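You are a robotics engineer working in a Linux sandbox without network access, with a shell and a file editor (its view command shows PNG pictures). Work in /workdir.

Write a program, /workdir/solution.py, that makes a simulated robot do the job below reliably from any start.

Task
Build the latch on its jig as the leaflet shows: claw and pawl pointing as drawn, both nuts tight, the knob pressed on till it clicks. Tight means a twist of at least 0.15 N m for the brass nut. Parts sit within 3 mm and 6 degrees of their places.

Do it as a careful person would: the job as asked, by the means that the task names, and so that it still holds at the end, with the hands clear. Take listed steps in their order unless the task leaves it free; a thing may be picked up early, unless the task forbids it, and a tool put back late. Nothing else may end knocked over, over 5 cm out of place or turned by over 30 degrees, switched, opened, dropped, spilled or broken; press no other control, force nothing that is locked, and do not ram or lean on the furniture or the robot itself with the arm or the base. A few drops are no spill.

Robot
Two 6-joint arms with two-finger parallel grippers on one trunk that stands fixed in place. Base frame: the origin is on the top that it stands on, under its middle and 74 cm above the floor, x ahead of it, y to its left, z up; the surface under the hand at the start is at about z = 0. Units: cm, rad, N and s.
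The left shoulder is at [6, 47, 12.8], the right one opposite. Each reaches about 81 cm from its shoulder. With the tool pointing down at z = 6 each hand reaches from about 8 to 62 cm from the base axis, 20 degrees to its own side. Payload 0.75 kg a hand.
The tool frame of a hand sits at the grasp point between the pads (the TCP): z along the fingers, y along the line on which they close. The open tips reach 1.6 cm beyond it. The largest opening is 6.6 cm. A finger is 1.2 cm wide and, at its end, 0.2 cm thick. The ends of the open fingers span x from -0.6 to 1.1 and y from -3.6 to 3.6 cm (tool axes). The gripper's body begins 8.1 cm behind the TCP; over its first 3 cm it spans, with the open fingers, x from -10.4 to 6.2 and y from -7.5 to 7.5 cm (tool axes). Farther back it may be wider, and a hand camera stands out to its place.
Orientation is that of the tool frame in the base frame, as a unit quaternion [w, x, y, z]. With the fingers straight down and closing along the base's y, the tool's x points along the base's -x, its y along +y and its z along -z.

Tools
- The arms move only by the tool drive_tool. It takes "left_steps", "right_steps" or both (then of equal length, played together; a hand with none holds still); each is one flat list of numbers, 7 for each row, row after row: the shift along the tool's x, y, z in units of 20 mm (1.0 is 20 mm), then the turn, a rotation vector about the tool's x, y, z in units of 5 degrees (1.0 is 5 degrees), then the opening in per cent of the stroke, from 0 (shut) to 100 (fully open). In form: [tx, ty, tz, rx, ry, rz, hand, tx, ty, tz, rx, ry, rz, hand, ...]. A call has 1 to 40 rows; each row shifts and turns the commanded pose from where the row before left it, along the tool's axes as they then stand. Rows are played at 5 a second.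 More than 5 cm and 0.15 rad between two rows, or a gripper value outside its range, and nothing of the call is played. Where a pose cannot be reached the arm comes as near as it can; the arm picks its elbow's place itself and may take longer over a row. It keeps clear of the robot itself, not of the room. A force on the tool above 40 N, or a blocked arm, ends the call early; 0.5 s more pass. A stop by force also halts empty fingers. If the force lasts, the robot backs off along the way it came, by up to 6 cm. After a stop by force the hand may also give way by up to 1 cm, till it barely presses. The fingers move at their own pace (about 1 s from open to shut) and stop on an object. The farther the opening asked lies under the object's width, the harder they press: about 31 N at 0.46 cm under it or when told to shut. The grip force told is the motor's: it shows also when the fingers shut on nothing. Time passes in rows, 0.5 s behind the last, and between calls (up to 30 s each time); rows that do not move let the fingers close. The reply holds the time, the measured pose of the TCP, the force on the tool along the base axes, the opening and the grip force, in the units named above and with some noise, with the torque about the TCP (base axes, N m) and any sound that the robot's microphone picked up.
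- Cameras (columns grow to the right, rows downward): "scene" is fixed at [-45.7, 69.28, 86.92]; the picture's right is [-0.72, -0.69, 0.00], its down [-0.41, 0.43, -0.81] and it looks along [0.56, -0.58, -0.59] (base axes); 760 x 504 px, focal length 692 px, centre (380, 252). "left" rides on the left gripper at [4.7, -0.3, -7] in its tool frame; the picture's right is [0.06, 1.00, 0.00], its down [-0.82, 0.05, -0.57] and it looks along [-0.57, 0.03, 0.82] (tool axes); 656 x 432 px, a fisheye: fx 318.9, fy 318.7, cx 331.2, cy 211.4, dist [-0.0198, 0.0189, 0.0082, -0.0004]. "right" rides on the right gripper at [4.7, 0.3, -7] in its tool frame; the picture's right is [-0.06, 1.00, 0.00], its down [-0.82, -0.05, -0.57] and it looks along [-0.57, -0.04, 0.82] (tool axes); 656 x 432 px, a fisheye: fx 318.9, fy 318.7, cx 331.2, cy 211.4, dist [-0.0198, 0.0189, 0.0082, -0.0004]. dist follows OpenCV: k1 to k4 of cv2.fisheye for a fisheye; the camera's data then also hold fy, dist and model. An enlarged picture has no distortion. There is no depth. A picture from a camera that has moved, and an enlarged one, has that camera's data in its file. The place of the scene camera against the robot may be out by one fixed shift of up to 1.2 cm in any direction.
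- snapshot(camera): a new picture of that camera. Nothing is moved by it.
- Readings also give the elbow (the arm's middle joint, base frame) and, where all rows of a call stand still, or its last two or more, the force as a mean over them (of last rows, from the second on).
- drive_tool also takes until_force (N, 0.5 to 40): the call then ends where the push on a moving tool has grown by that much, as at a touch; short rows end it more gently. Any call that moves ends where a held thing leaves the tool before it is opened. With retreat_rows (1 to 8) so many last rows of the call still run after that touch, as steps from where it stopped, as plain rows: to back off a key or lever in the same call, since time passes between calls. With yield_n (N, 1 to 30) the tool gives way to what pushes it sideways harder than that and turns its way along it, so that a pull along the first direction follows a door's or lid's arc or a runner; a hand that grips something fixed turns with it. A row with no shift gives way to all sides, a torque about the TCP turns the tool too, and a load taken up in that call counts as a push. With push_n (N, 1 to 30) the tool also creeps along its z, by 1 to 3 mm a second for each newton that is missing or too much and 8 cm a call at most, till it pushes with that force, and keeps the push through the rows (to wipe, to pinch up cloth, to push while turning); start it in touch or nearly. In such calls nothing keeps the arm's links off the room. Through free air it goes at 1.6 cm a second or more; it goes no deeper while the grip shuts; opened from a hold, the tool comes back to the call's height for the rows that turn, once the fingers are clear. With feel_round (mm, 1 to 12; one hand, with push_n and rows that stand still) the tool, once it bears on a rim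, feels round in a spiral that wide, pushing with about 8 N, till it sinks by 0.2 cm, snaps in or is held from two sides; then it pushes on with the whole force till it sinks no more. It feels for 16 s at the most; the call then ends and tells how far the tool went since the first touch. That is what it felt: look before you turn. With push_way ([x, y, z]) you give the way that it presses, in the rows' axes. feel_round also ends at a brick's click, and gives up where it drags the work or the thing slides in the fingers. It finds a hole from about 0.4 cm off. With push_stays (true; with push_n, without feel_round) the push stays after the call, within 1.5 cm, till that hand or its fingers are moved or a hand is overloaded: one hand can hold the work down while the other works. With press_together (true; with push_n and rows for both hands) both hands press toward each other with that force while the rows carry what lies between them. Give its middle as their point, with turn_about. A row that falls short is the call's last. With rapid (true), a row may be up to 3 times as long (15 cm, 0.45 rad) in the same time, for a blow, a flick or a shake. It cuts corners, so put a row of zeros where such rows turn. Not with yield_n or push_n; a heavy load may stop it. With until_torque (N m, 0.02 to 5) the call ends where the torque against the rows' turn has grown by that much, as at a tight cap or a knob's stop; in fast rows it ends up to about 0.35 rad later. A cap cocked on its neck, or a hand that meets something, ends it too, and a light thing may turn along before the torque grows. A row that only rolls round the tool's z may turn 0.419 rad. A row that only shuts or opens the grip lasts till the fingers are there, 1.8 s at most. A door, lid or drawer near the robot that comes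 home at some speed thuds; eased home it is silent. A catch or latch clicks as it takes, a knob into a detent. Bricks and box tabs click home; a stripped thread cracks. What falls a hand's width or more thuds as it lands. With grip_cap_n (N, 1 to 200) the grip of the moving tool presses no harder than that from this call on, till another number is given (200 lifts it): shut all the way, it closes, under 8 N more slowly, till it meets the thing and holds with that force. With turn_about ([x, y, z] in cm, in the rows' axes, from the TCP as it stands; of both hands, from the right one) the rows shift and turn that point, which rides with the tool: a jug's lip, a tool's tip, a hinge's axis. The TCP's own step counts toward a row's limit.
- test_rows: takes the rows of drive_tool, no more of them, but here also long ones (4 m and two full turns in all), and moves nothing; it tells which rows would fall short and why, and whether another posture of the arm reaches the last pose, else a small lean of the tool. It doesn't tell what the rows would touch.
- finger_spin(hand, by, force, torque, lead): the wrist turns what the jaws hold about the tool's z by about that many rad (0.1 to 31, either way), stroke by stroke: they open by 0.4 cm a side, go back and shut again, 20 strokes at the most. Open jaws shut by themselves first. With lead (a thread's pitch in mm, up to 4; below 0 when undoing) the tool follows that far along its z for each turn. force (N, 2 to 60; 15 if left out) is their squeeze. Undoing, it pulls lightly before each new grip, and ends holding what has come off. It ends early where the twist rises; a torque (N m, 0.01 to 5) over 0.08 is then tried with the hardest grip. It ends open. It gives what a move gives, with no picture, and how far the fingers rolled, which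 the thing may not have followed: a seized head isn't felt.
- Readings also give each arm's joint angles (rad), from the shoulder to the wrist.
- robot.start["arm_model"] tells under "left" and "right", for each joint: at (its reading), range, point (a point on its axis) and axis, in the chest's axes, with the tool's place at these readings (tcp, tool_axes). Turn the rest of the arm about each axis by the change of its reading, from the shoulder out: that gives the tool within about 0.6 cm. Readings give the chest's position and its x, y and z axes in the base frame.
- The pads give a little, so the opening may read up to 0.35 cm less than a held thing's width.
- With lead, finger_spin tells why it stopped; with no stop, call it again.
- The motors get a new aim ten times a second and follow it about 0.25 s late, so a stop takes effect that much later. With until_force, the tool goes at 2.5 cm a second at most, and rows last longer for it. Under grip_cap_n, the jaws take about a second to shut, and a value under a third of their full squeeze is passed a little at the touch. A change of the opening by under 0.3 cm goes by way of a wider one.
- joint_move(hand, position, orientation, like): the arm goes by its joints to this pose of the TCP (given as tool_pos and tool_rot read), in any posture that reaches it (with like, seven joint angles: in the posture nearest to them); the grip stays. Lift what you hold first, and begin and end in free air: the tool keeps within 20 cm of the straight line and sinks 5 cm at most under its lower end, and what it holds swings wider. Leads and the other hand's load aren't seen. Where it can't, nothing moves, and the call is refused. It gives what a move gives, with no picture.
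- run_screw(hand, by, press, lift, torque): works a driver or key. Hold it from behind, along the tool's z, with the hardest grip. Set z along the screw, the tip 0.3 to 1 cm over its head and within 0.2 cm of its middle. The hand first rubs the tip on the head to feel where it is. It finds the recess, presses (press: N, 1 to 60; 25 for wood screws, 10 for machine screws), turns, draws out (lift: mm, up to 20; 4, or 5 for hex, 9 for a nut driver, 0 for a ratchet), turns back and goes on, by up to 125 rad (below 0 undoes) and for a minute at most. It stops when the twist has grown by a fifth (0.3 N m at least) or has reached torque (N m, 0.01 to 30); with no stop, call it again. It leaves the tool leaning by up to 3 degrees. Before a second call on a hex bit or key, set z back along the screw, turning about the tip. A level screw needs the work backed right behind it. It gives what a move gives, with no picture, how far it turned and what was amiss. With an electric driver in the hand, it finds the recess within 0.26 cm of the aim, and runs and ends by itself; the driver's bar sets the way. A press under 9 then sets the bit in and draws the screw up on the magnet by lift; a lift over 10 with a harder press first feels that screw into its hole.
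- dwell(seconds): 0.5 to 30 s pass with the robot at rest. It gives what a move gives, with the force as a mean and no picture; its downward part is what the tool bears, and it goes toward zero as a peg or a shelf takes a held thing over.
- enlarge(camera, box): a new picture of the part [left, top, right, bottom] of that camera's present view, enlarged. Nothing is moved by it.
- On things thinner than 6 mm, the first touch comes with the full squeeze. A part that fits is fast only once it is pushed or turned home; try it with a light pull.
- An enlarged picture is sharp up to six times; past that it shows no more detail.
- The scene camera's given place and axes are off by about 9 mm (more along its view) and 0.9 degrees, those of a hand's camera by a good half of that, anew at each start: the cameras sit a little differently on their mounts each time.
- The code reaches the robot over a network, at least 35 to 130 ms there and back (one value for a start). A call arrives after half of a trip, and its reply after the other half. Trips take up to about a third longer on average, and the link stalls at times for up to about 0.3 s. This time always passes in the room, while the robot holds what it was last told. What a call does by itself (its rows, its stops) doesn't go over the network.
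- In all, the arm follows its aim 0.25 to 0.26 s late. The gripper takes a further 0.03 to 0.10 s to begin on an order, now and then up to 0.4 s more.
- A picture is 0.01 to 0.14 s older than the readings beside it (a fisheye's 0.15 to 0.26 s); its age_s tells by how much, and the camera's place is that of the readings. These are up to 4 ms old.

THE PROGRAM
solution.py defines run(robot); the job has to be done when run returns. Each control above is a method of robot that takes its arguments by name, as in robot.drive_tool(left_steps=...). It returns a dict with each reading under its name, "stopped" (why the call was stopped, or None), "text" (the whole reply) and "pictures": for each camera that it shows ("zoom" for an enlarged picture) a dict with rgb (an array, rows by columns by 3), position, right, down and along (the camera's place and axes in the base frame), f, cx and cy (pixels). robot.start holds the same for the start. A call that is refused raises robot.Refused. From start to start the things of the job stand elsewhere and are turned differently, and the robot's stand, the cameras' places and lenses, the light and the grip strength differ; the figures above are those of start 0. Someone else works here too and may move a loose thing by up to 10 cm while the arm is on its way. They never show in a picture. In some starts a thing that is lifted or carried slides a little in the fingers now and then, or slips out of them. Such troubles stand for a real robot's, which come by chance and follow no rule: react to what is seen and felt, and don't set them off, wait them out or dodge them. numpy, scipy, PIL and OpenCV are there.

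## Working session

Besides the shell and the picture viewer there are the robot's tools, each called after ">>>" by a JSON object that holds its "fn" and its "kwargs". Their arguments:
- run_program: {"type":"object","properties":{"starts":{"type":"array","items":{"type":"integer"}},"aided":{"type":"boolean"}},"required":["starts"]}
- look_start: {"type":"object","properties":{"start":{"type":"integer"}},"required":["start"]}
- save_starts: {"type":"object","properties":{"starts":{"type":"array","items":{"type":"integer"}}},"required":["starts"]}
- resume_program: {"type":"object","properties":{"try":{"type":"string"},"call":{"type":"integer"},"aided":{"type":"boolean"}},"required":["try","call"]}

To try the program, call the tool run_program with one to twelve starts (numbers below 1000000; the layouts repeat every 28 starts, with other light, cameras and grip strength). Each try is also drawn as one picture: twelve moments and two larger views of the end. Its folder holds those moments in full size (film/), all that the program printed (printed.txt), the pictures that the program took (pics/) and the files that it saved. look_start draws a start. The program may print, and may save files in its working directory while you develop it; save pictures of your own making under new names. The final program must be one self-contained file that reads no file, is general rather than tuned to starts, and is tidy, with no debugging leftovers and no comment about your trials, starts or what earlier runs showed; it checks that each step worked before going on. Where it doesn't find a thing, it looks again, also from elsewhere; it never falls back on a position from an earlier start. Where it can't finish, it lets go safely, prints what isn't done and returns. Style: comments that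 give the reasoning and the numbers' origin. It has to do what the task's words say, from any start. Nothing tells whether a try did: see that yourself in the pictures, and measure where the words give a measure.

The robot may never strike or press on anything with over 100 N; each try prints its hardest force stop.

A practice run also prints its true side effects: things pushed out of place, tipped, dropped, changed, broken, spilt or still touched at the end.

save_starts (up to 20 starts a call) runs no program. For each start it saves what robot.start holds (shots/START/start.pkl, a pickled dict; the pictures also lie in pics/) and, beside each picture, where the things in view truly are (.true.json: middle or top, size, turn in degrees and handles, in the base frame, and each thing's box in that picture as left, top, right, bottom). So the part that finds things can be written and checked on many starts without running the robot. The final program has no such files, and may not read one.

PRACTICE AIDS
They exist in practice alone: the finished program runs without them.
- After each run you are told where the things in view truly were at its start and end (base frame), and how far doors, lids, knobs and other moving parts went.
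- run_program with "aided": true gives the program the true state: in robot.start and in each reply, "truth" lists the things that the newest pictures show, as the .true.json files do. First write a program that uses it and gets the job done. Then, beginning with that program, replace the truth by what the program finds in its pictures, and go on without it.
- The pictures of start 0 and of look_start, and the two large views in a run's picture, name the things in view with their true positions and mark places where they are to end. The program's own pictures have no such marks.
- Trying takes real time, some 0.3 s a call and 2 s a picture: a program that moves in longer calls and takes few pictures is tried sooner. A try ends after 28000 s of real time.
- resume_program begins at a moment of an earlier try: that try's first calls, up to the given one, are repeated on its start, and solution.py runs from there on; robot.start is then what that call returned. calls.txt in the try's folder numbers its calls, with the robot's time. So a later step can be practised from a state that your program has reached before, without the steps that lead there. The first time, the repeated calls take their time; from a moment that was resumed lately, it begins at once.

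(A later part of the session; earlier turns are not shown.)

View /workdir/view/scenes0.png

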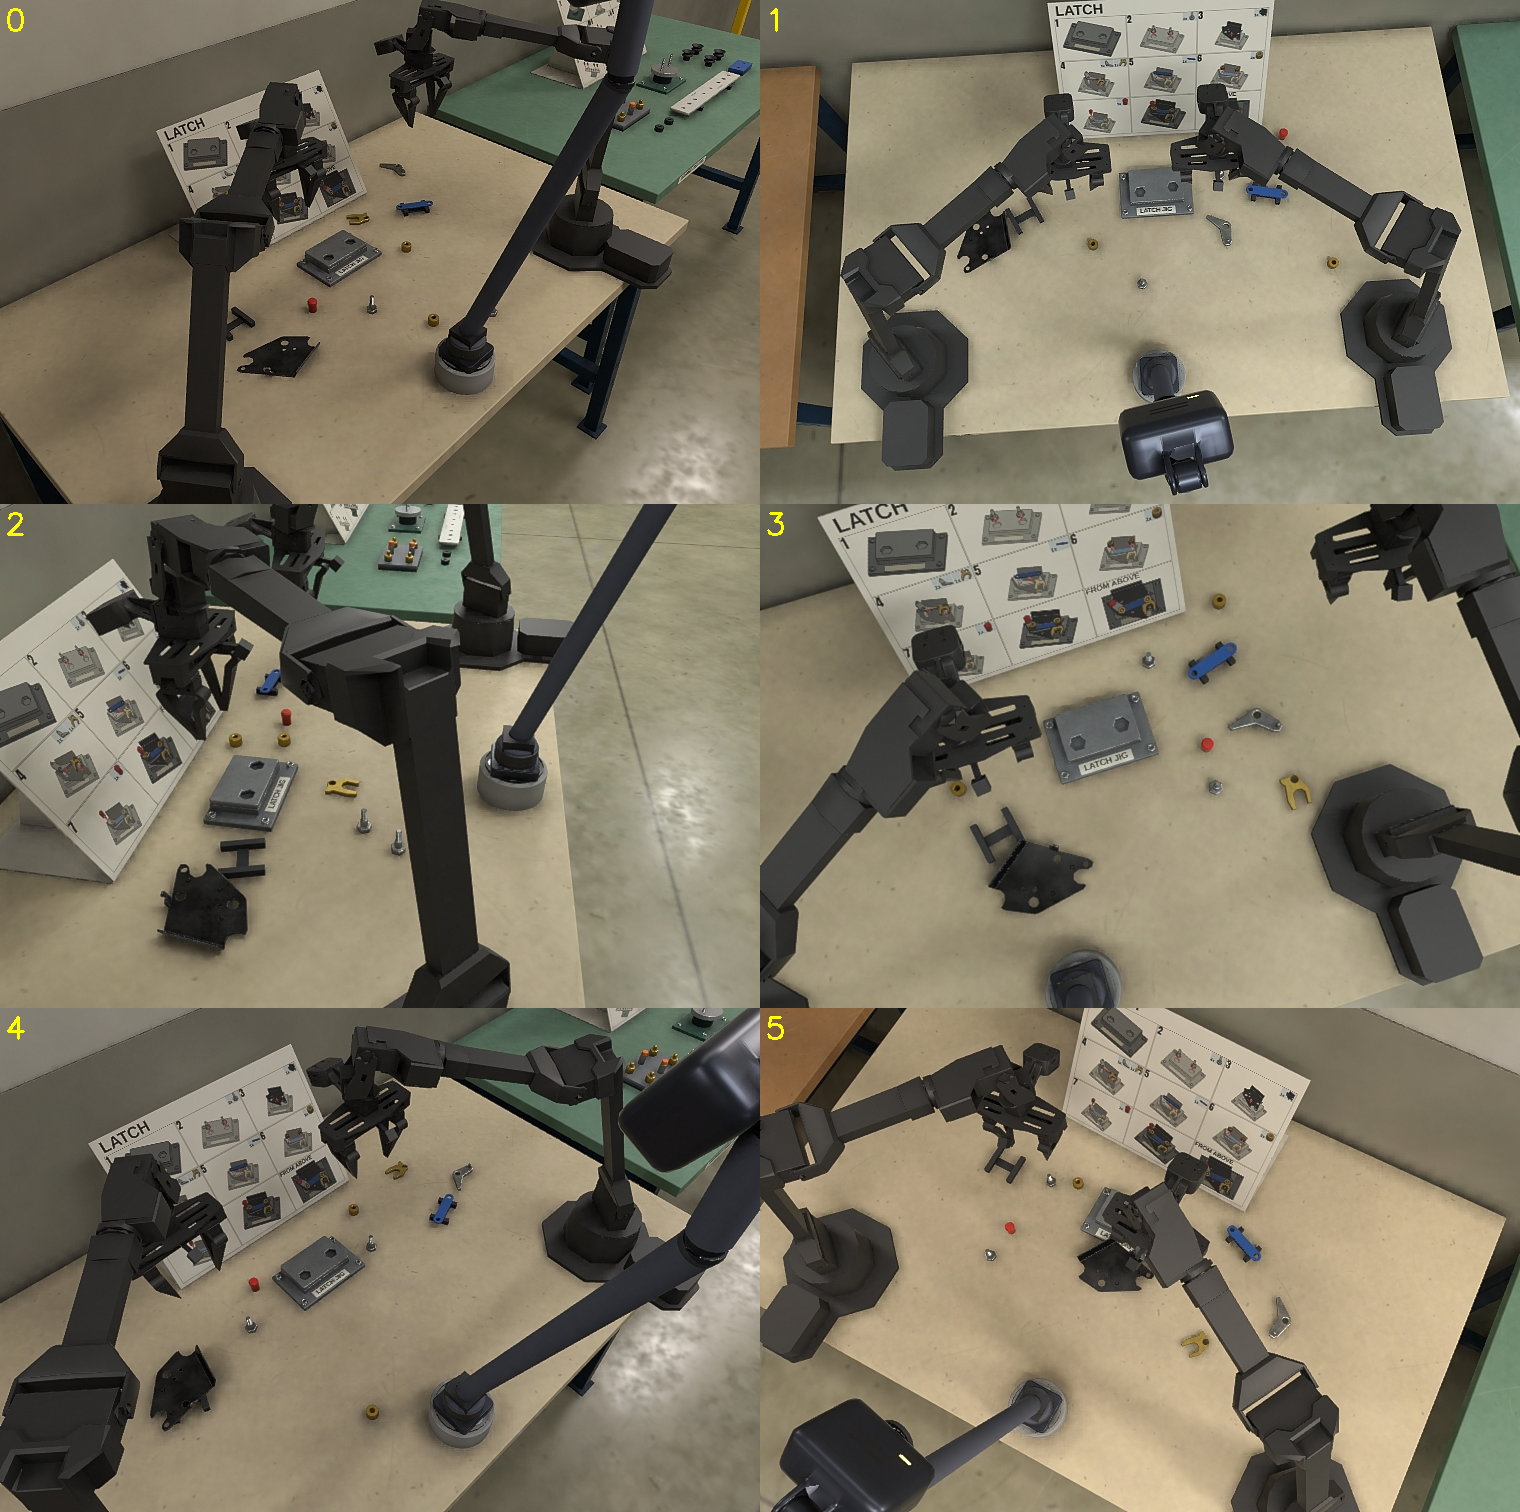

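```bash
cd /workdir; cat > solution.py <<'E'
import numpy as np, pickle, time
from scipy.spatial.transform import Rotation as Rot
def R_of(q): return Rot.from_quat([q[1],q[2],q[3],q[0]]).as_matrix()
def q_of(R):
    x,y,z,w=Rot.from_matrix(R).as_quat(); return [float(w),float(x),float(y),float(z)]
def run(robot):
    print([a for a in dir(robot) if not a.startswith('_')])
    r=robot.start
    # tool z pointing forward-down so that the camera looks at the leaflet
    D=np.diag([-1.,1,-1])
    R=Rot.from_euler('y',-30,degrees=True).as_matrix()@D
    r=robot.joint_move(hand='right',position=[30,-30,25],orientation=q_of(D)); print(r['text'])
    r=robot.joint_move(hand='left',position=[30,30,25],orientation=q_of(D)); print(r['text'])
    r=robot.snapshot(camera='scene'); print(r['text'])
    for b in ([280,0,400,70],[395,0,515,70],[280,60,400,140],[395,60,515,140]):
        r=robot.enlarge(camera='scene',box=b)
    print(r['text'], r['pictures']['zoom']['rgb'].shape, {k:v for k,v in r['pictures']['zoom'].items() if k!='rgb'})
    R=Rot.from_euler('y',-75,degrees=True).as_matrix()@D
    try:
        r=robot.joint_move(hand='left',position=[40,0,22],orientation=q_of(R)); print(r['text'])
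    except robot.Refused as e: print('ref',e)
    r=robot.snapshot(camera='left'); print(r['text'])
    r=robot.drive_tool(left_steps=[0,0,0,0,0,0,100]); print(r['text'], r['pictures'].keys())
E
```

```text
(no output)
```

>>> {"fn": "run_program", "kwargs": {"starts": [1], "aided": true}}

```text
start 1: the program ran to its end; ended at 6 s after 10 calls; force stops 0; side effects: none; picture: runs/004_start1/film.png
truly, at the start (base frame, cm): latch bracket middle [30.5, 33.9, 1.1], turned -171.0 degrees; pivot bolt middle [41.3, -15.9, 1.8], turned 2.0 degrees; pivot bolt middle [18.9, 1.9, 1.8], turned 74.0 degrees; forked claw middle [45.7, -23.6, 0.4], turned 145.0 degrees; latch pawl middle [29.2, -14.5, 1.0], turned 56.0 degrees; cover strap middle [36.4, -25.1, 1.4], turned -102.0 degrees; brass nut middle [27.7, 11.3, 0.8], turned -60.0 degrees; brass nut middle [20.4, -36.7, 0.8], turned -14.0 degrees; release knob middle [49.2, -30.1, 1.3], turned 106.0 degrees; bracket rest middle [35.0, 25.1, 0.6], turned -64.0 degrees; strap rest middle [36.4, -25.1, 0.6], turned -102.0 degrees; leaflet middle [61.0, -4.9, 13.3], turned -91.0 degrees
truly, at the end (base frame, cm): latch bracket middle [30.5, 33.9, 1.1], turned -171.0 degrees; pivot bolt middle [41.3, -15.9, 1.8], turned 2.0 degrees; pivot bolt middle [18.9, 1.9, 1.8], turned 74.0 degrees; forked claw middle [45.7, -23.6, 0.4], turned 145.0 degrees; latch pawl middle [29.2, -14.5, 1.0], turned 56.0 degrees; cover strap middle [36.4, -25.1, 1.4], turned -102.0 degrees; brass nut middle [27.7, 11.3, 0.8], turned -60.0 degrees; brass nut middle [20.4, -36.7, 0.8], turned -14.0 degrees; release knob middle [49.2, -30.1, 1.3], turned 106.0 degrees; leaflet middle [61.0, -4.9, 13.3],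 turned -91.0 degrees; strap rest middle [36.4, -25.1, 0.6], turned -102.0 degrees; bracket rest middle [35.0, 25.1, 0.6], turned -64.0 degrees
.006, 0.001, 1.0, 0.005]
left_wrist_force: [4.5, -2.6, 2.0]
left_torque: [-0.05, -0.06, -0.02]
left_opening: 6.59
left_gripper_force: 0.1
left_joint angles: [0.62, -0.194, 0.0, 1.73, -0.002, 1.625, 0.618]
left_elbow: [6.33, 46.88, 43.3]
right_tool_pos: [30.02, -29.81, 24.4]
right_tool_rot: [-0.009, -0.001, 1.0, -0.005]
right_wrist_force: [5.0, 2.8, 2.4]
right_torque: [-0.07, 0.14, -0.01]
right_opening: 6.59
right_gripper_force: 0.1
right_joint angles: [0.62, -0.197, 0.0, 1.735, 0.002, 1.625, 0.618]
right_elbow: [6.02, -47.28, 43.35]
chest position: [0.0, 0.02, 12.82]
chest axes: [[1.0, 0.0, 0.0], [0.0, 1.0, 0.0], [0.0, 0.0, 1.0]]
taken
6.30 times; it has an f, cx and cy of its own (504, 760, 3) {'position': array([-13.04,   3.64, 136.31]), 'right': array([-0.0609, -0.9981,  0.    ]), 'down': array([-0.9556,  0.0583, -0.2887]), 'along': array([ 0.2882, -0.0176, -0.9574]), 'f': 4361.9, 'cx': -92.5, 'cy': 1209.6, 'age_s': 0.085}
clock: 5.4
left_tool_pos: [39.86, 0.18, 20.94]
left_tool_rot: [0.603, 0.003, 0.798, 0.011]
left_wrist_force: [-1.7, 7.6, -0.3]
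left_torque: [0.0, 0.05, 0.19]
left_opening: 6.59
left_gripper_force: 0.0
left_joint angles: [1.269, 0.546, 0.0, 1.326, -1.377, 1.222, 1.775]
left_elbow: [12.05, 27.52, 35.55]
right_tool_pos: [30.0, -29.83, 24.39]
right_tool_rot: [-0.009, -0.001, 1.0, -0.005]
right_wrist_force: [3.0, 1.4, 2.9]
right_torque: [-0.05, 0.13, 0.01]
right_opening: 6.59
right_gripper_force: 0.1
right_joint angles: [0.62, -0.199, 0.0, 1.737, 0.002, 1.625, 0.618]
right_elbow: [5.78, -46.8, 43.19]
chest position: [0.0, 0.02, 12.82]
chest axes: [[1.0, 0.0, 0.0], [0.0, 1.0, 0.0], [0.0, 0.0, 1.0]]
taken
clock: 6.2
left_tool_pos: [39.88, 0.15, 20.98]
left_tool_rot: [0.603, 0.003, 0.798, 0.011]
left_wrist_force: [-2.6, 6.1, -0.9]
left_mean force: [-2.77, 7.21, 0.24]
left_torque: [0.02, 0.05, 0.2]
left_opening: 6.59
left_gripper_force: 0.1
left_joint angles: [1.269, 0.546, 0.0, 1.326, -1.379, 1.22, 1.775]
left_elbow: [12.24, 27.23, 35.27]
right_tool_pos: [30.0, -29.84, 24.39]
right_tool_rot: [-0.009, -0.001, 1.0, -0.005]
right_wrist_force: [3.5, 2.5, 2.1]
right_mean force: [3.42, 2.55, 1.58]
right_torque: [-0.05, 0.15, 0.0]
right_opening: 6.59
right_gripper_force: 0.1
right_joint angles: [0.62, -0.199, 0.0, 1.737, 0.002, 1.625, 0.618]
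right_elbow: [5.78, -46.8, 43.19]
left joints allow a turn about the tool's z of: [4.712, -1.222]
chest position: [0.0, 0.02, 12.82]
chest axes: [[1.0, 0.0, 0.0], [0.0, 1.0, 0.0], [0.0, 0.0, 1.0]] dict_keys([])
```

```bash
cd /workdir; ls -R runs/004_start1; cat runs/004_start1/calls.txt; head -c 1500 runs/004_start1/printed.txt; python3 -c "
import cv2,glob,numpy as np
fs=sorted(glob.glob('runs/004_start1/pics/*zoom*.png')); print(fs)
ims=[cv2.imread(f) for f in fs]
cv2.imwrite('view/a.png',np.vstack([np.hstack(ims[:2]),np.hstack(ims[2:4])]))"
```

```text
runs/004_start1:
calls.txt
film
film.png
pics
printed.txt
solution.py

runs/004_start1/film:
00_0s.png
01_0s.png
02_0s.png
03_3s.png
04_3s.png
05_3s.png
06_3s.png
07_3s.png
08_3s.png
09_6s.png
10_6s.png
11_6s.png

runs/004_start1/pics:
000_left.json
000_left.png
000_right.json
000_right.png
000_scene.json
000_scene.png
003_scene.json
003_scene.png
004_zoom.json
004_zoom.png
005_zoom.json
005_zoom.png
006_zoom.json
006_zoom.png
007_zoom.json
007_zoom.png
009_left.json
009_left.png
1 1.4 s joint_move
2 2.7 s joint_move
3 2.7 s snapshot
4 2.8 s enlarge
5 2.9 s enlarge
6 3.0 s enlarge
7 3.1 s enlarge
8 5.4 s joint_move
9 5.5 s snapshot
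10 6.2 s drive_tool
['Refused', 'start']
clock: 1.4
left_tool_pos: [32.53, 13.62, 21.83]
left_tool_rot: [-0.003, 0.002, 1.0, 0.005]
left_wrist_force: [0.8, -2.9, 2.3]
left_torque: [0.08, 0.13, -0.01]
left_opening: 6.59
left_gripper_force: 0.0
left_joint angles: [0.899, 0.241, 0.0, 1.286, 0.0, 1.628, 0.894]
left_elbow: [14.34, 36.76, 40.61]
right_tool_pos: [30.04, -29.8, 24.44]
right_tool_rot: [-0.008, -0.001, 1.0, -0.005]
right_wrist_force: [4.4, 3.5, 2.0]
right_torque: [-0.05, 0.13, -0.01]
right_opening: 6.59
right_gripper_force: 0.0
right_joint angles: [0.62, -0.197, 0.0, 1.733, 0.002, 1.625, 0.618]
right_elbow: [6.02, -47.28, 43.35]
chest position: [0.0, 0.02, 12.82]
chest axes: [[1.0, 0.0, 0.0], [0.0, 1.0, 0.0], [0.0, 0.0, 1.0]]
clock: 2.7
left_tool_pos: [30.15, 29.79, 24.5]
left_tool_rot: [-0.006, 0.001, 1.0, 0.005]
left_wrist_force: [4.5, -2.6, 2.0]
left_torque: [-0.05, -0.06, -0.02]
left_opening: 6.59
left_gripper_force: 0.1
left_joint angles: [0.62, -0.194, 0.0, 1.73, -0.002, 1.625, 0.618]
left_elbow: [6.33, 46.88, 43.3]
right_tool_pos: [30.02, -29.81, 24.4]
right_tool_rot: [-0.009, -0.001, 1.0, -0.005]
right_wrist_force: [5.0, 2.8, 2.4]
right_torque: [-0.07, 0.14, -0.01]
right_opening: 6.59
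right_gripper_force: 0.1
right_joint angles: [0.62, -0.197, 0.0, 1.735, 0.002, 1.625, 0.618]
right_elbow: [6.02, -47.28, 43.35]
chest position: [0.0, 0.02, 12.82]
chest axes: [[1.0, 0.0, 0.0], [0.0, 1.0, 0.0], [0.0, 0.0, 1.0]]
taken
6.30 times; it has an f, cx and cy of its own (504, 760, 3) {'positi['runs/004_start1/pics/004_zoom.png', 'runs/004_start1/pics/005_zoom.png', 'runs/004_start1/pics/006_zoom.png', 'runs/004_start1/pics/007_zoom.png']
```

View /workdir/view/a.png

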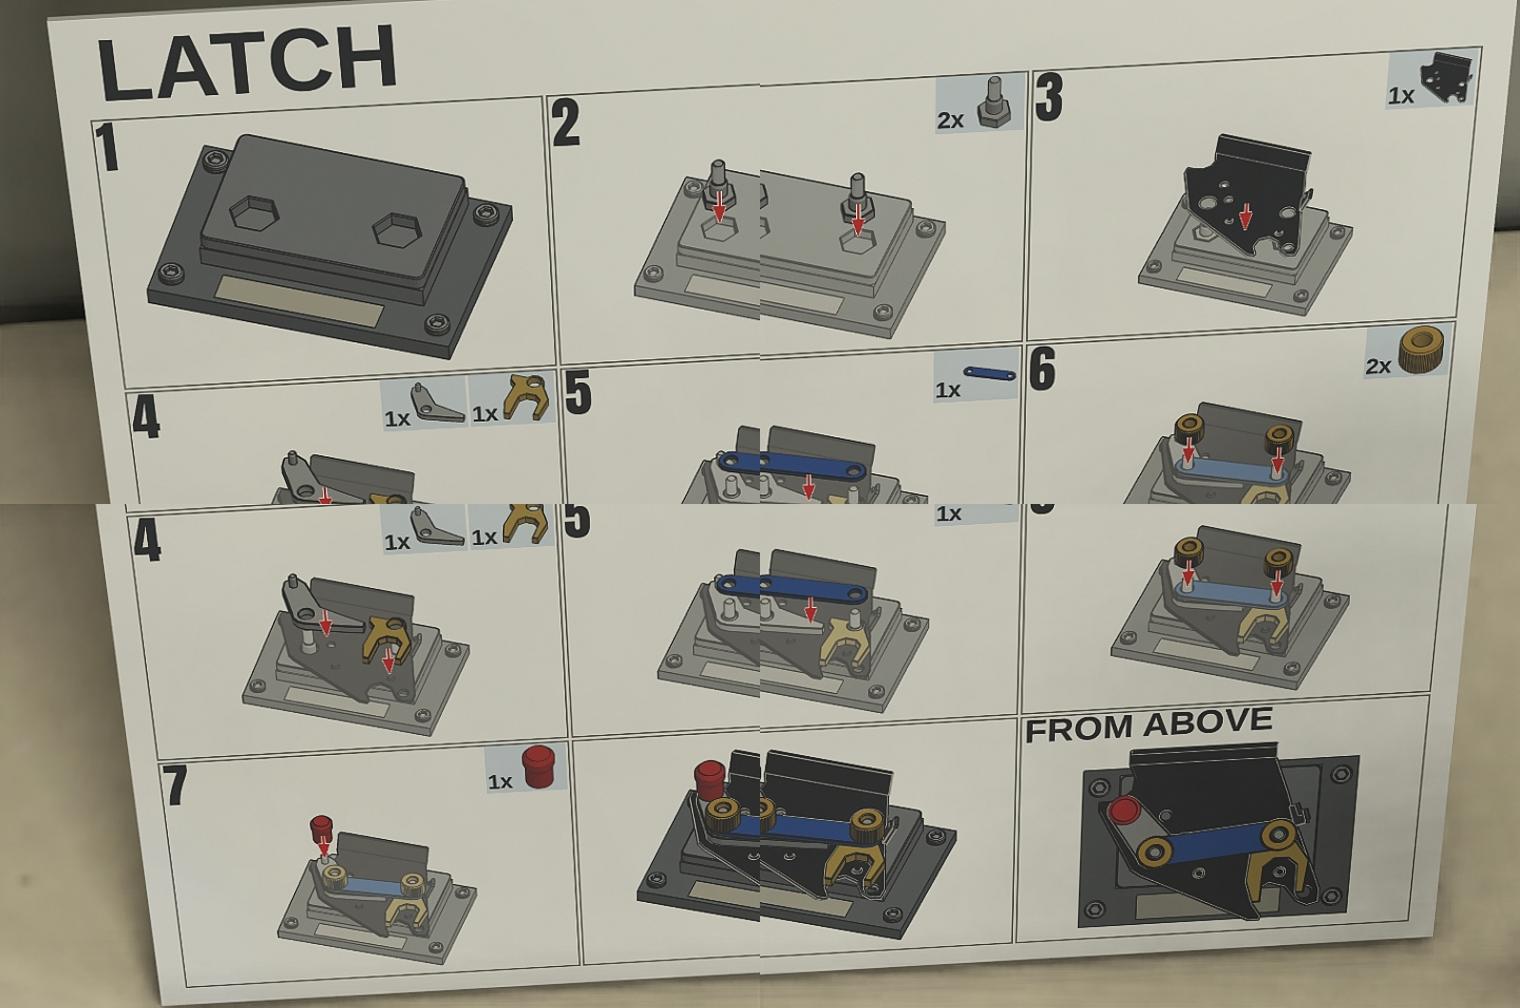

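View /workdir/runs/004_start1/film.png

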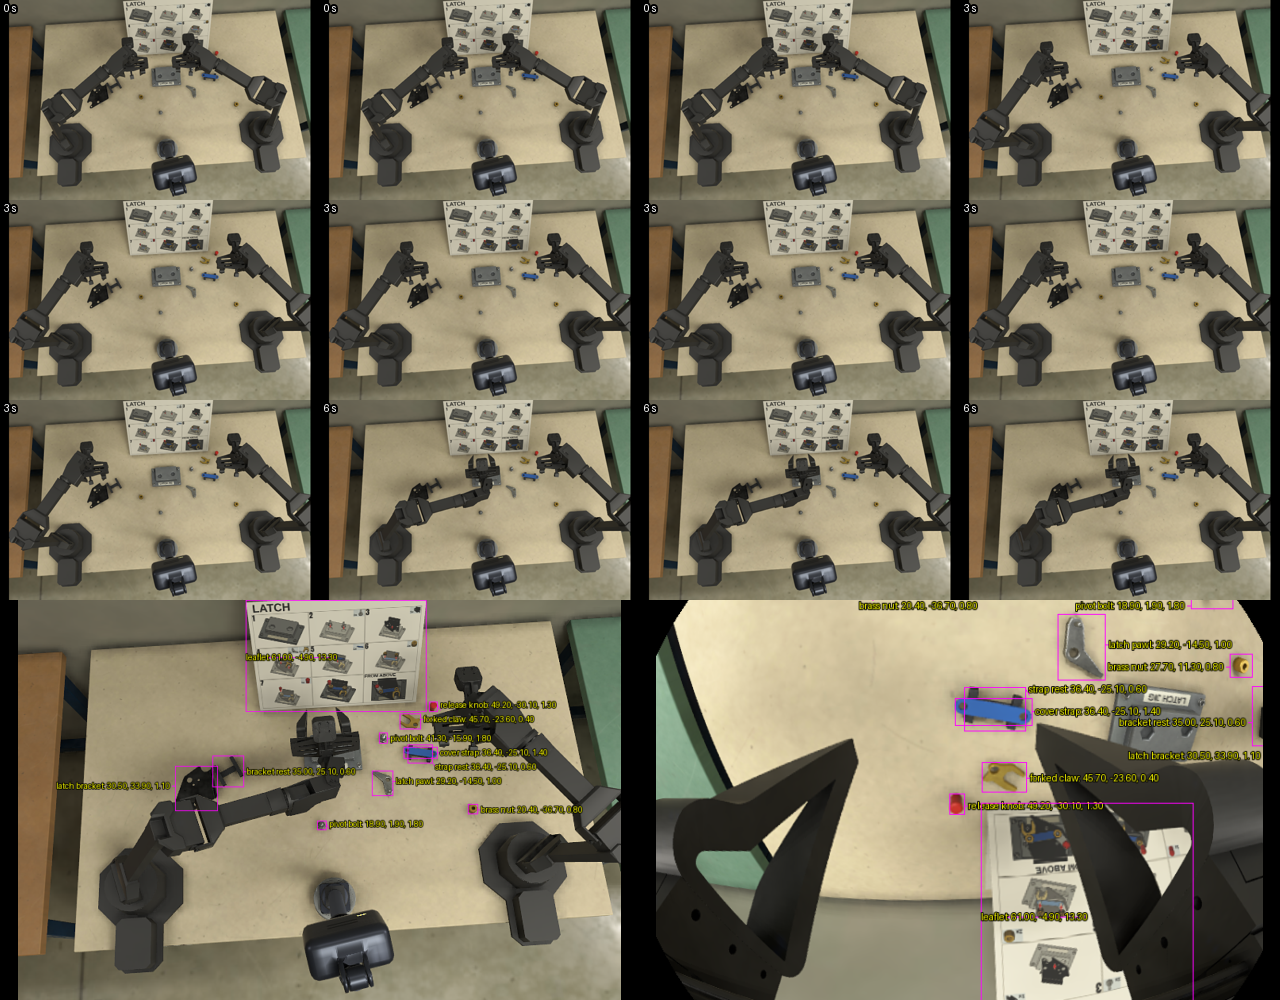

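View /workdir/runs/004_start1/pics/009_left.png

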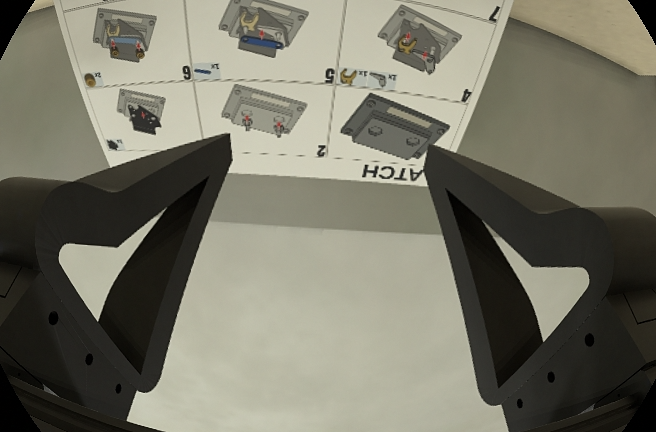

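```bash
cd /workdir; cat runs/004_start1/pics/009_left.json; echo; cat runs/004_start1/pics/004_zoom.json; python3 - <<'E'
import pickle,numpy as np
for s in range(0,28,3):
    d=pickle.load(open(f'shots/{s}/start.pkl','rb'))
    for c in ('left','right','scene'):
        p=d['pictures'][c]; print(s,c,p['rgb'].shape,p['f'],p['cx'],p['cy'],p.get('fy'),p.get('dist'),p['age_s'])
E
```

```text
{"position": [31.88, -0.08, 18.32], "right": [-0.0229, 0.9991, -0.0368], "down": [-0.3291, 0.0271, 0.9439], "along": [0.944, 0.0338, 0.3281], "f": 318.9, "cx": 331.2, "cy": 211.4, "fy": 318.7, "dist": [-0.0198, 0.0189, 0.0082, -0.0004], "model": "fisheye", "age_s": 0.253}
{"position": [-13.04, 3.64, 136.31], "right": [-0.0609, -0.9981, 0.0], "down": [-0.9556, 0.0583, -0.2887], "along": [0.2882, -0.0176, -0.9574], "f": 4385.0, "cx": 633.3, "cy": 1596.0, "age_s": 0.087}0 left (432, 656, 3) 318.9 331.2 211.4 318.7 [-0.0198  0.0189  0.0082 -0.0004] 0.187
0 right (432, 656, 3) 318.9 331.2 211.4 318.7 [-0.0198  0.0189  0.0082 -0.0004] 0.199
0 scene (504, 760, 3) 692.4 380.0 252.0 None None 0.112
3 left (432, 656, 3) 318.9 331.2 211.4 318.7 [-0.0198  0.0189  0.0082 -0.0004] 0.176
3 right (432, 656, 3) 318.9 331.2 211.4 318.7 [-0.0198  0.0189  0.0082 -0.0004] 0.199
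3 scene (504, 760, 3) 678.6 380.0 252.0 None None 0.105
6 left (432, 656, 3) 318.9 331.2 211.4 318.7 [-0.0198  0.0189  0.0082 -0.0004] 0.152
6 right (432, 656, 3) 318.9 331.2 211.4 318.7 [-0.0198  0.0189  0.0082 -0.0004] 0.246
6 scene (504, 760, 3) 621.8 380.0 252.0 None None 0.075
9 left (432, 656, 3) 318.9 331.2 211.4 318.7 [-0.0198  0.0189  0.0082 -0.0004] 0.212
9 right (432, 656, 3) 318.9 331.2 211.4 318.7 [-0.0198  0.0189  0.0082 -0.0004] 0.22
9 scene (504, 760, 3) 607.0 380.0 252.0 None None 0.113
12 left (432, 656, 3) 318.9 331.2 211.4 318.7 [-0.0198  0.0189  0.0082 -0.0004] 0.231
12 right (432, 656, 3) 318.9 331.2 211.4 318.7 [-0.0198  0.0189  0.0082 -0.0004] 0.198
12 scene (504, 760, 3) 662.3 380.0 252.0 None None 0.033
15 left (432, 656, 3) 318.9 331.2 211.4 318.7 [-0.0198  0.0189  0.0082 -0.0004] 0.221
15 right (432, 656, 3) 318.9 331.2 211.4 318.7 [-0.0198  0.0189  0.0082 -0.0004] 0.213
15 scene (504, 760, 3) 692.4 380.0 252.0 None None 0.052
18 left (432, 656, 3) 318.9 331.2 211.4 318.7 [-0.0198  0.0189  0.0082 -0.0004] 0.248
18 right (432, 656, 3) 318.9 331.2 211.4 318.7 [-0.0198  0.0189  0.0082 -0.0004] 0.173
18 scene (504, 760, 3) 692.4 380.0 252.0 None None 0.075
21 left (432, 656, 3) 318.9 331.2 211.4 318.7 [-0.0198  0.0189  0.0082 -0.0004] 0.165
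21 right (432, 656, 3) 318.9 331.2 211.4 318.7 [-0.0198  0.0189  0.0082 -0.0004] 0.25
21 scene (504, 760, 3) 692.4 380.0 252.0 None None 0.054
24 left (432, 656, 3) 318.9 331.2 211.4 318.7 [-0.0198  0.0189  0.0082 -0.0004] 0.216
24 right (432, 656, 3) 318.9 331.2 211.4 318.7 [-0.0198  0.0189  0.0082 -0.0004] 0.229
24 scene (504, 760, 3) 692.4 380.0 252.0 None None 0.048
27 left (432, 656, 3) 318.9 331.2 211.4 318.7 [-0.0198  0.0189  0.0082 -0.0004] 0.221
27 right (432, 656, 3) 318.9 331.2 211.4 318.7 [-0.0198  0.0189  0.0082 -0.0004] 0.176
27 scene (504, 760, 3) 662.2 380.0 252.0 None None 0.021
```

```bash
cd /workdir; cat > dev/base0.py <<'E'
import numpy as np, pickle, time, cv2
from scipy.spatial.transform import Rotation as Rot
np.set_printoptions(precision=3,suppress=True,linewidth=160)
def R_of(q): return Rot.from_quat([q[1],q[2],q[3],q[0]]).as_matrix()
def q_of(R):
    x,y,z,w=Rot.from_matrix(R).as_quat(); return [float(w),float(x),float(y),float(z)]
def Rz(a): return Rot.from_euler('z',a,degrees=True).as_matrix()
def Ry(a): return Rot.from_euler('y',a,degrees=True).as_matrix()
D=np.diag([-1.,1,-1])
SH={'left':np.array([6,47,12.8]),'right':np.array([6,-47,12.8])}
def look_pose(target,dist,yaw,pitch):
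    # pitch: lean of the tool; 35 looks straight down
    R=Rz(yaw)@Ry(pitch)@D
    al=R@np.array([-0.57,0,0.82]); cam=np.array(target)-dist*al
    return cam-R@np.array([4.7,0,-7]),R
E
cat dev/base0.py > solution.py; cat >> solution.py <<'E'
def run(robot):
    log=[]
    things=[('bolt',[18.9,1.9,1.8],'left'),('nut',[27.7,11.3,.8],'left'),('bracket',[30.5,33.9,1],'left'),('brest',[35,25.1,.6],'left'),('jig',[37,-1,2],'left'),
      ('pawl',[29.2,-14.5,1],'right'),('claw',[45.7,-23.6,.4],'right'),('strap',[36.4,-25.1,1.4],'right'),('knob',[49.2,-30.1,1.3],'right')]
    r=robot.joint_move(hand='right',position=[30,-40,25],orientation=q_of(D))
    last='left'
    for name,p,h in things:
        if h!=last: robot.joint_move(hand='left',position=[30,40,25],orientation=q_of(D))
        last=h
        az=np.degrees(np.arctan2(p[1]-SH[h][1],p[0]-SH[h][0]))
        big=name in('bracket','jig')
        for yaw,pitch in ((az+(160 if h=='left' else -160),35),(az,0),(az+90,0),(az,-25)):
            pos,R=look_pose(p,22 if big else 16,yaw,pitch)
            try: r=robot.joint_move(hand=h,position=pos.tolist(),orientation=q_of(R))
            except robot.Refused as e: print(name,yaw,pitch,'ref',e); continue
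            robot.dwell(seconds=0.5)
            r=robot.snapshot(camera=h); full=r['pictures'][h]
            w=300 if big else 220
            r=robot.enlarge(camera=h,box=[331-w//2,211-w//3,331+w//2,211+w//3]); z=r['pictures']['zoom']
            print(name,yaw,pitch,r['text'],{k:v for k,v in z.items() if k!='rgb'},z['rgb'].shape)
            log.append((name,full,z))
    pickle.dump(log,open('look1.pkl','wb'))
E
```

```text
(no output)
```

>>> {"fn": "run_program", "kwargs": {"starts": [1]}}

```text
start 1: the program ran to its end; ended at 121 s after 143 calls; force stops 0; side effects: none; picture: runs/005_start1/film.png
truly, at the start (base frame, cm): latch bracket middle [30.5, 33.9, 1.1], turned -171.0 degrees; pivot bolt middle [41.3, -15.9, 1.8], turned 2.0 degrees; pivot bolt middle [18.9, 1.9, 1.8], turned 74.0 degrees; forked claw middle [45.7, -23.6, 0.4], turned 145.0 degrees; latch pawl middle [29.2, -14.5, 1.0], turned 56.0 degrees; cover strap middle [36.4, -25.1, 1.4], turned -102.0 degrees; brass nut middle [27.7, 11.3, 0.8], turned -60.0 degrees; brass nut middle [20.4, -36.7, 0.8], turned -14.0 degrees; release knob middle [49.2, -30.1, 1.3], turned 106.0 degrees; bracket rest middle [35.0, 25.1, 0.6], turned -64.0 degrees; strap rest middle [36.4, -25.1, 0.6], turned -102.0 degrees; leaflet middle [61.0, -4.9, 13.3], turned -91.0 degrees
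truly, at the end (base frame, cm): latch bracket middle [30.5, 33.9, 1.1], turned -171.0 degrees; pivot bolt middle [41.3, -15.9, 1.8], turned 2.0 degrees; pivot bolt middle [18.9, 1.9, 1.8], turned 74.0 degrees; forked claw middle [45.7, -23.6, 0.4], turned 145.0 degrees; latch pawl middle [29.2, -14.5, 1.0], turned 56.0 degrees; cover strap middle [36.4, -25.1, 1.4], turned -101.0 degrees; brass nut middle [27.7, 11.3, 0.8], turned -60.0 degrees; brass nut middle [20.4, -36.7, 0.8], turned -14.0 degrees; release knob middle [49.2, -30.1, 1.3], turned 106.0 degrees; strap rest middle [36.4, -25.1, 0.6], turned -102.0 degrees; bracket rest middle [35.0, 25.1, 0.6], turned -64.0 degrees; leaflet middle [61.0, -4.9, 13.3], turned -91.0 degrees
.19} (656, 656, 3)
strap -124.23122041020815 35 2.80 times; it has an f, cx and cy of its own {'position': array([ 36.59, -25.16,  16.7 ]), 'right': array([ 0.798, -0.6  , -0.042]), 'down': array([-0.6  , -0.8  ,  0.022]), 'along': array([-0.046,  0.008, -0.999]), 'f': 893.1, 'cx': 328.7, 'cy': 329.1, 'age_s': 0.198} (656, 656, 3)
strap 35.76877958979184 0 2.80 times; it has an f, cx and cy of its own {'position': array([ 28.59, -30.44,  14.24]), 'right': array([-0.529,  0.849, -0.002]), 'down': array([0.7  , 0.438, 0.564]), 'along': array([ 0.479,  0.297, -0.826]), 'f': 893.1, 'cx': 328.7, 'cy': 329.1, 'age_s': 0.176} (656, 656, 3)
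strap 125.76877958979185 0 2.80 times; it has an f, cx and cy of its own {'position': array([ 41.24, -32.75,  14.14]), 'right': array([-0.846, -0.533,  0.018]), 'down': array([-0.427,  0.697,  0.575]), 'along': array([-0.319,  0.479, -0.818]), 'f': 893.1, 'cx': 328.7, 'cy': 329.1, 'age_s': 0.2} (656, 656, 3)
strap 35.76877958979184 -25 2.80 times; it has an f, cx and cy of its own {'position': array([ 24.96, -33.1 ,   9.12]), 'right': array([-0.539,  0.842,  0.024]), 'down': array([0.449, 0.263, 0.854]), 'along': array([ 0.713,  0.471, -0.52 ]), 'f': 893.1, 'cx': 328.7, 'cy': 329.1, 'age_s': 0.19} (656, 656, 3)
knob -138.63437867151112 35 2.80 times; it has an f, cx and cy of its own {'position': array([ 48.99, -30.31,  16.7 ]), 'right': array([ 0.628, -0.778, -0.037]), 'down': array([-0.778, -0.628,  0.018]), 'along': array([-0.037,  0.018, -0.999]), 'f': 893.1, 'cx': 328.7, 'cy': 329.1, 'age_s': 0.178} (656, 656, 3)
knob 21.365621328488892 0 2.80 times; it has an f, cx and cy of its own {'position': array([ 40.4 , -33.35,  14.05]), 'right': array([-0.306,  0.952,  0.002]), 'down': array([0.789, 0.253, 0.56 ]), 'along': array([ 0.533,  0.173, -0.828]), 'f': 893.1, 'cx': 328.7, 'cy': 329.1, 'age_s': 0.19} (656, 656, 3)
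knob 111.36562132848888 0 2.80 times; it has an f, cx and cy of its own {'position': array([ 52.03, -38.67,  13.9 ]), 'right': array([-0.952, -0.305,  0.022]), 'down': array([-0.237,  0.783,  0.575]), 'along': array([-0.193,  0.542, -0.818]), 'f': 893.1, 'cx': 328.7, 'cy': 329.1, 'age_s': 0.187} (656, 656, 3)
knob 21.365621328488892 -25 2.80 times; it has an f, cx and cy of its own {'position': array([ 36.11, -35.  ,   8.66]), 'right': array([-0.31 ,  0.951,  0.024]), 'down': array([0.509, 0.145, 0.849]), 'along': array([ 0.803,  0.275, -0.528]), 'f': 893.1, 'cx': 328.7, 'cy': 329.1, 'age_s': 0.19} (656, 656, 3)
```

```bash
cd /workdir; ls runs/005_start1; grep -v 'times' runs/005_start1/printed.txt | cut -c1-400; python3 - <<'E'
import pickle,cv2,numpy as np
L=pickle.load(open('runs/005_start1/look1.pkl','rb'))
names=[]
for n,f,z in L:
    if n not in names: names.append(n)
print([n for n,_,_ in L])
def row(n):
    ims=[z['rgb'] for m,f,z in L if m==n]
    while len(ims)<4: ims.append(ims[0]*0)
    return np.hstack([cv2.resize(i,(490,490),interpolation=cv2.INTER_AREA) for i in ims])
cv2.imwrite('view/a.png',np.vstack([row(n) for n in ('bolt','nut','knob')])[...,::-1])
cv2.imwrite('view/b.png',np.vstack([row(n) for n in ('pawl','claw','strap')])[...,::-1])
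cv2.imwrite('view/c.png',np.vstack([row(n) for n in ('jig','bracket')])[...,::-1])
E
```

```text
calls.txt
film
film.png
look1.pkl
pics
printed.txt
solution.py
jig 32.855721950432994 0 ref it found no way there; nothing moved
['bolt', 'bolt', 'bolt', 'bolt', 'nut', 'nut', 'nut', 'nut', 'bracket', 'bracket', 'bracket', 'bracket', 'brest', 'brest', 'brest', 'brest', 'jig', 'jig', 'jig', 'pawl', 'pawl', 'pawl', 'pawl', 'claw', 'claw', 'claw', 'claw', 'strap', 'strap', 'strap', 'strap', 'knob', 'knob', 'knob', 'knob']
```

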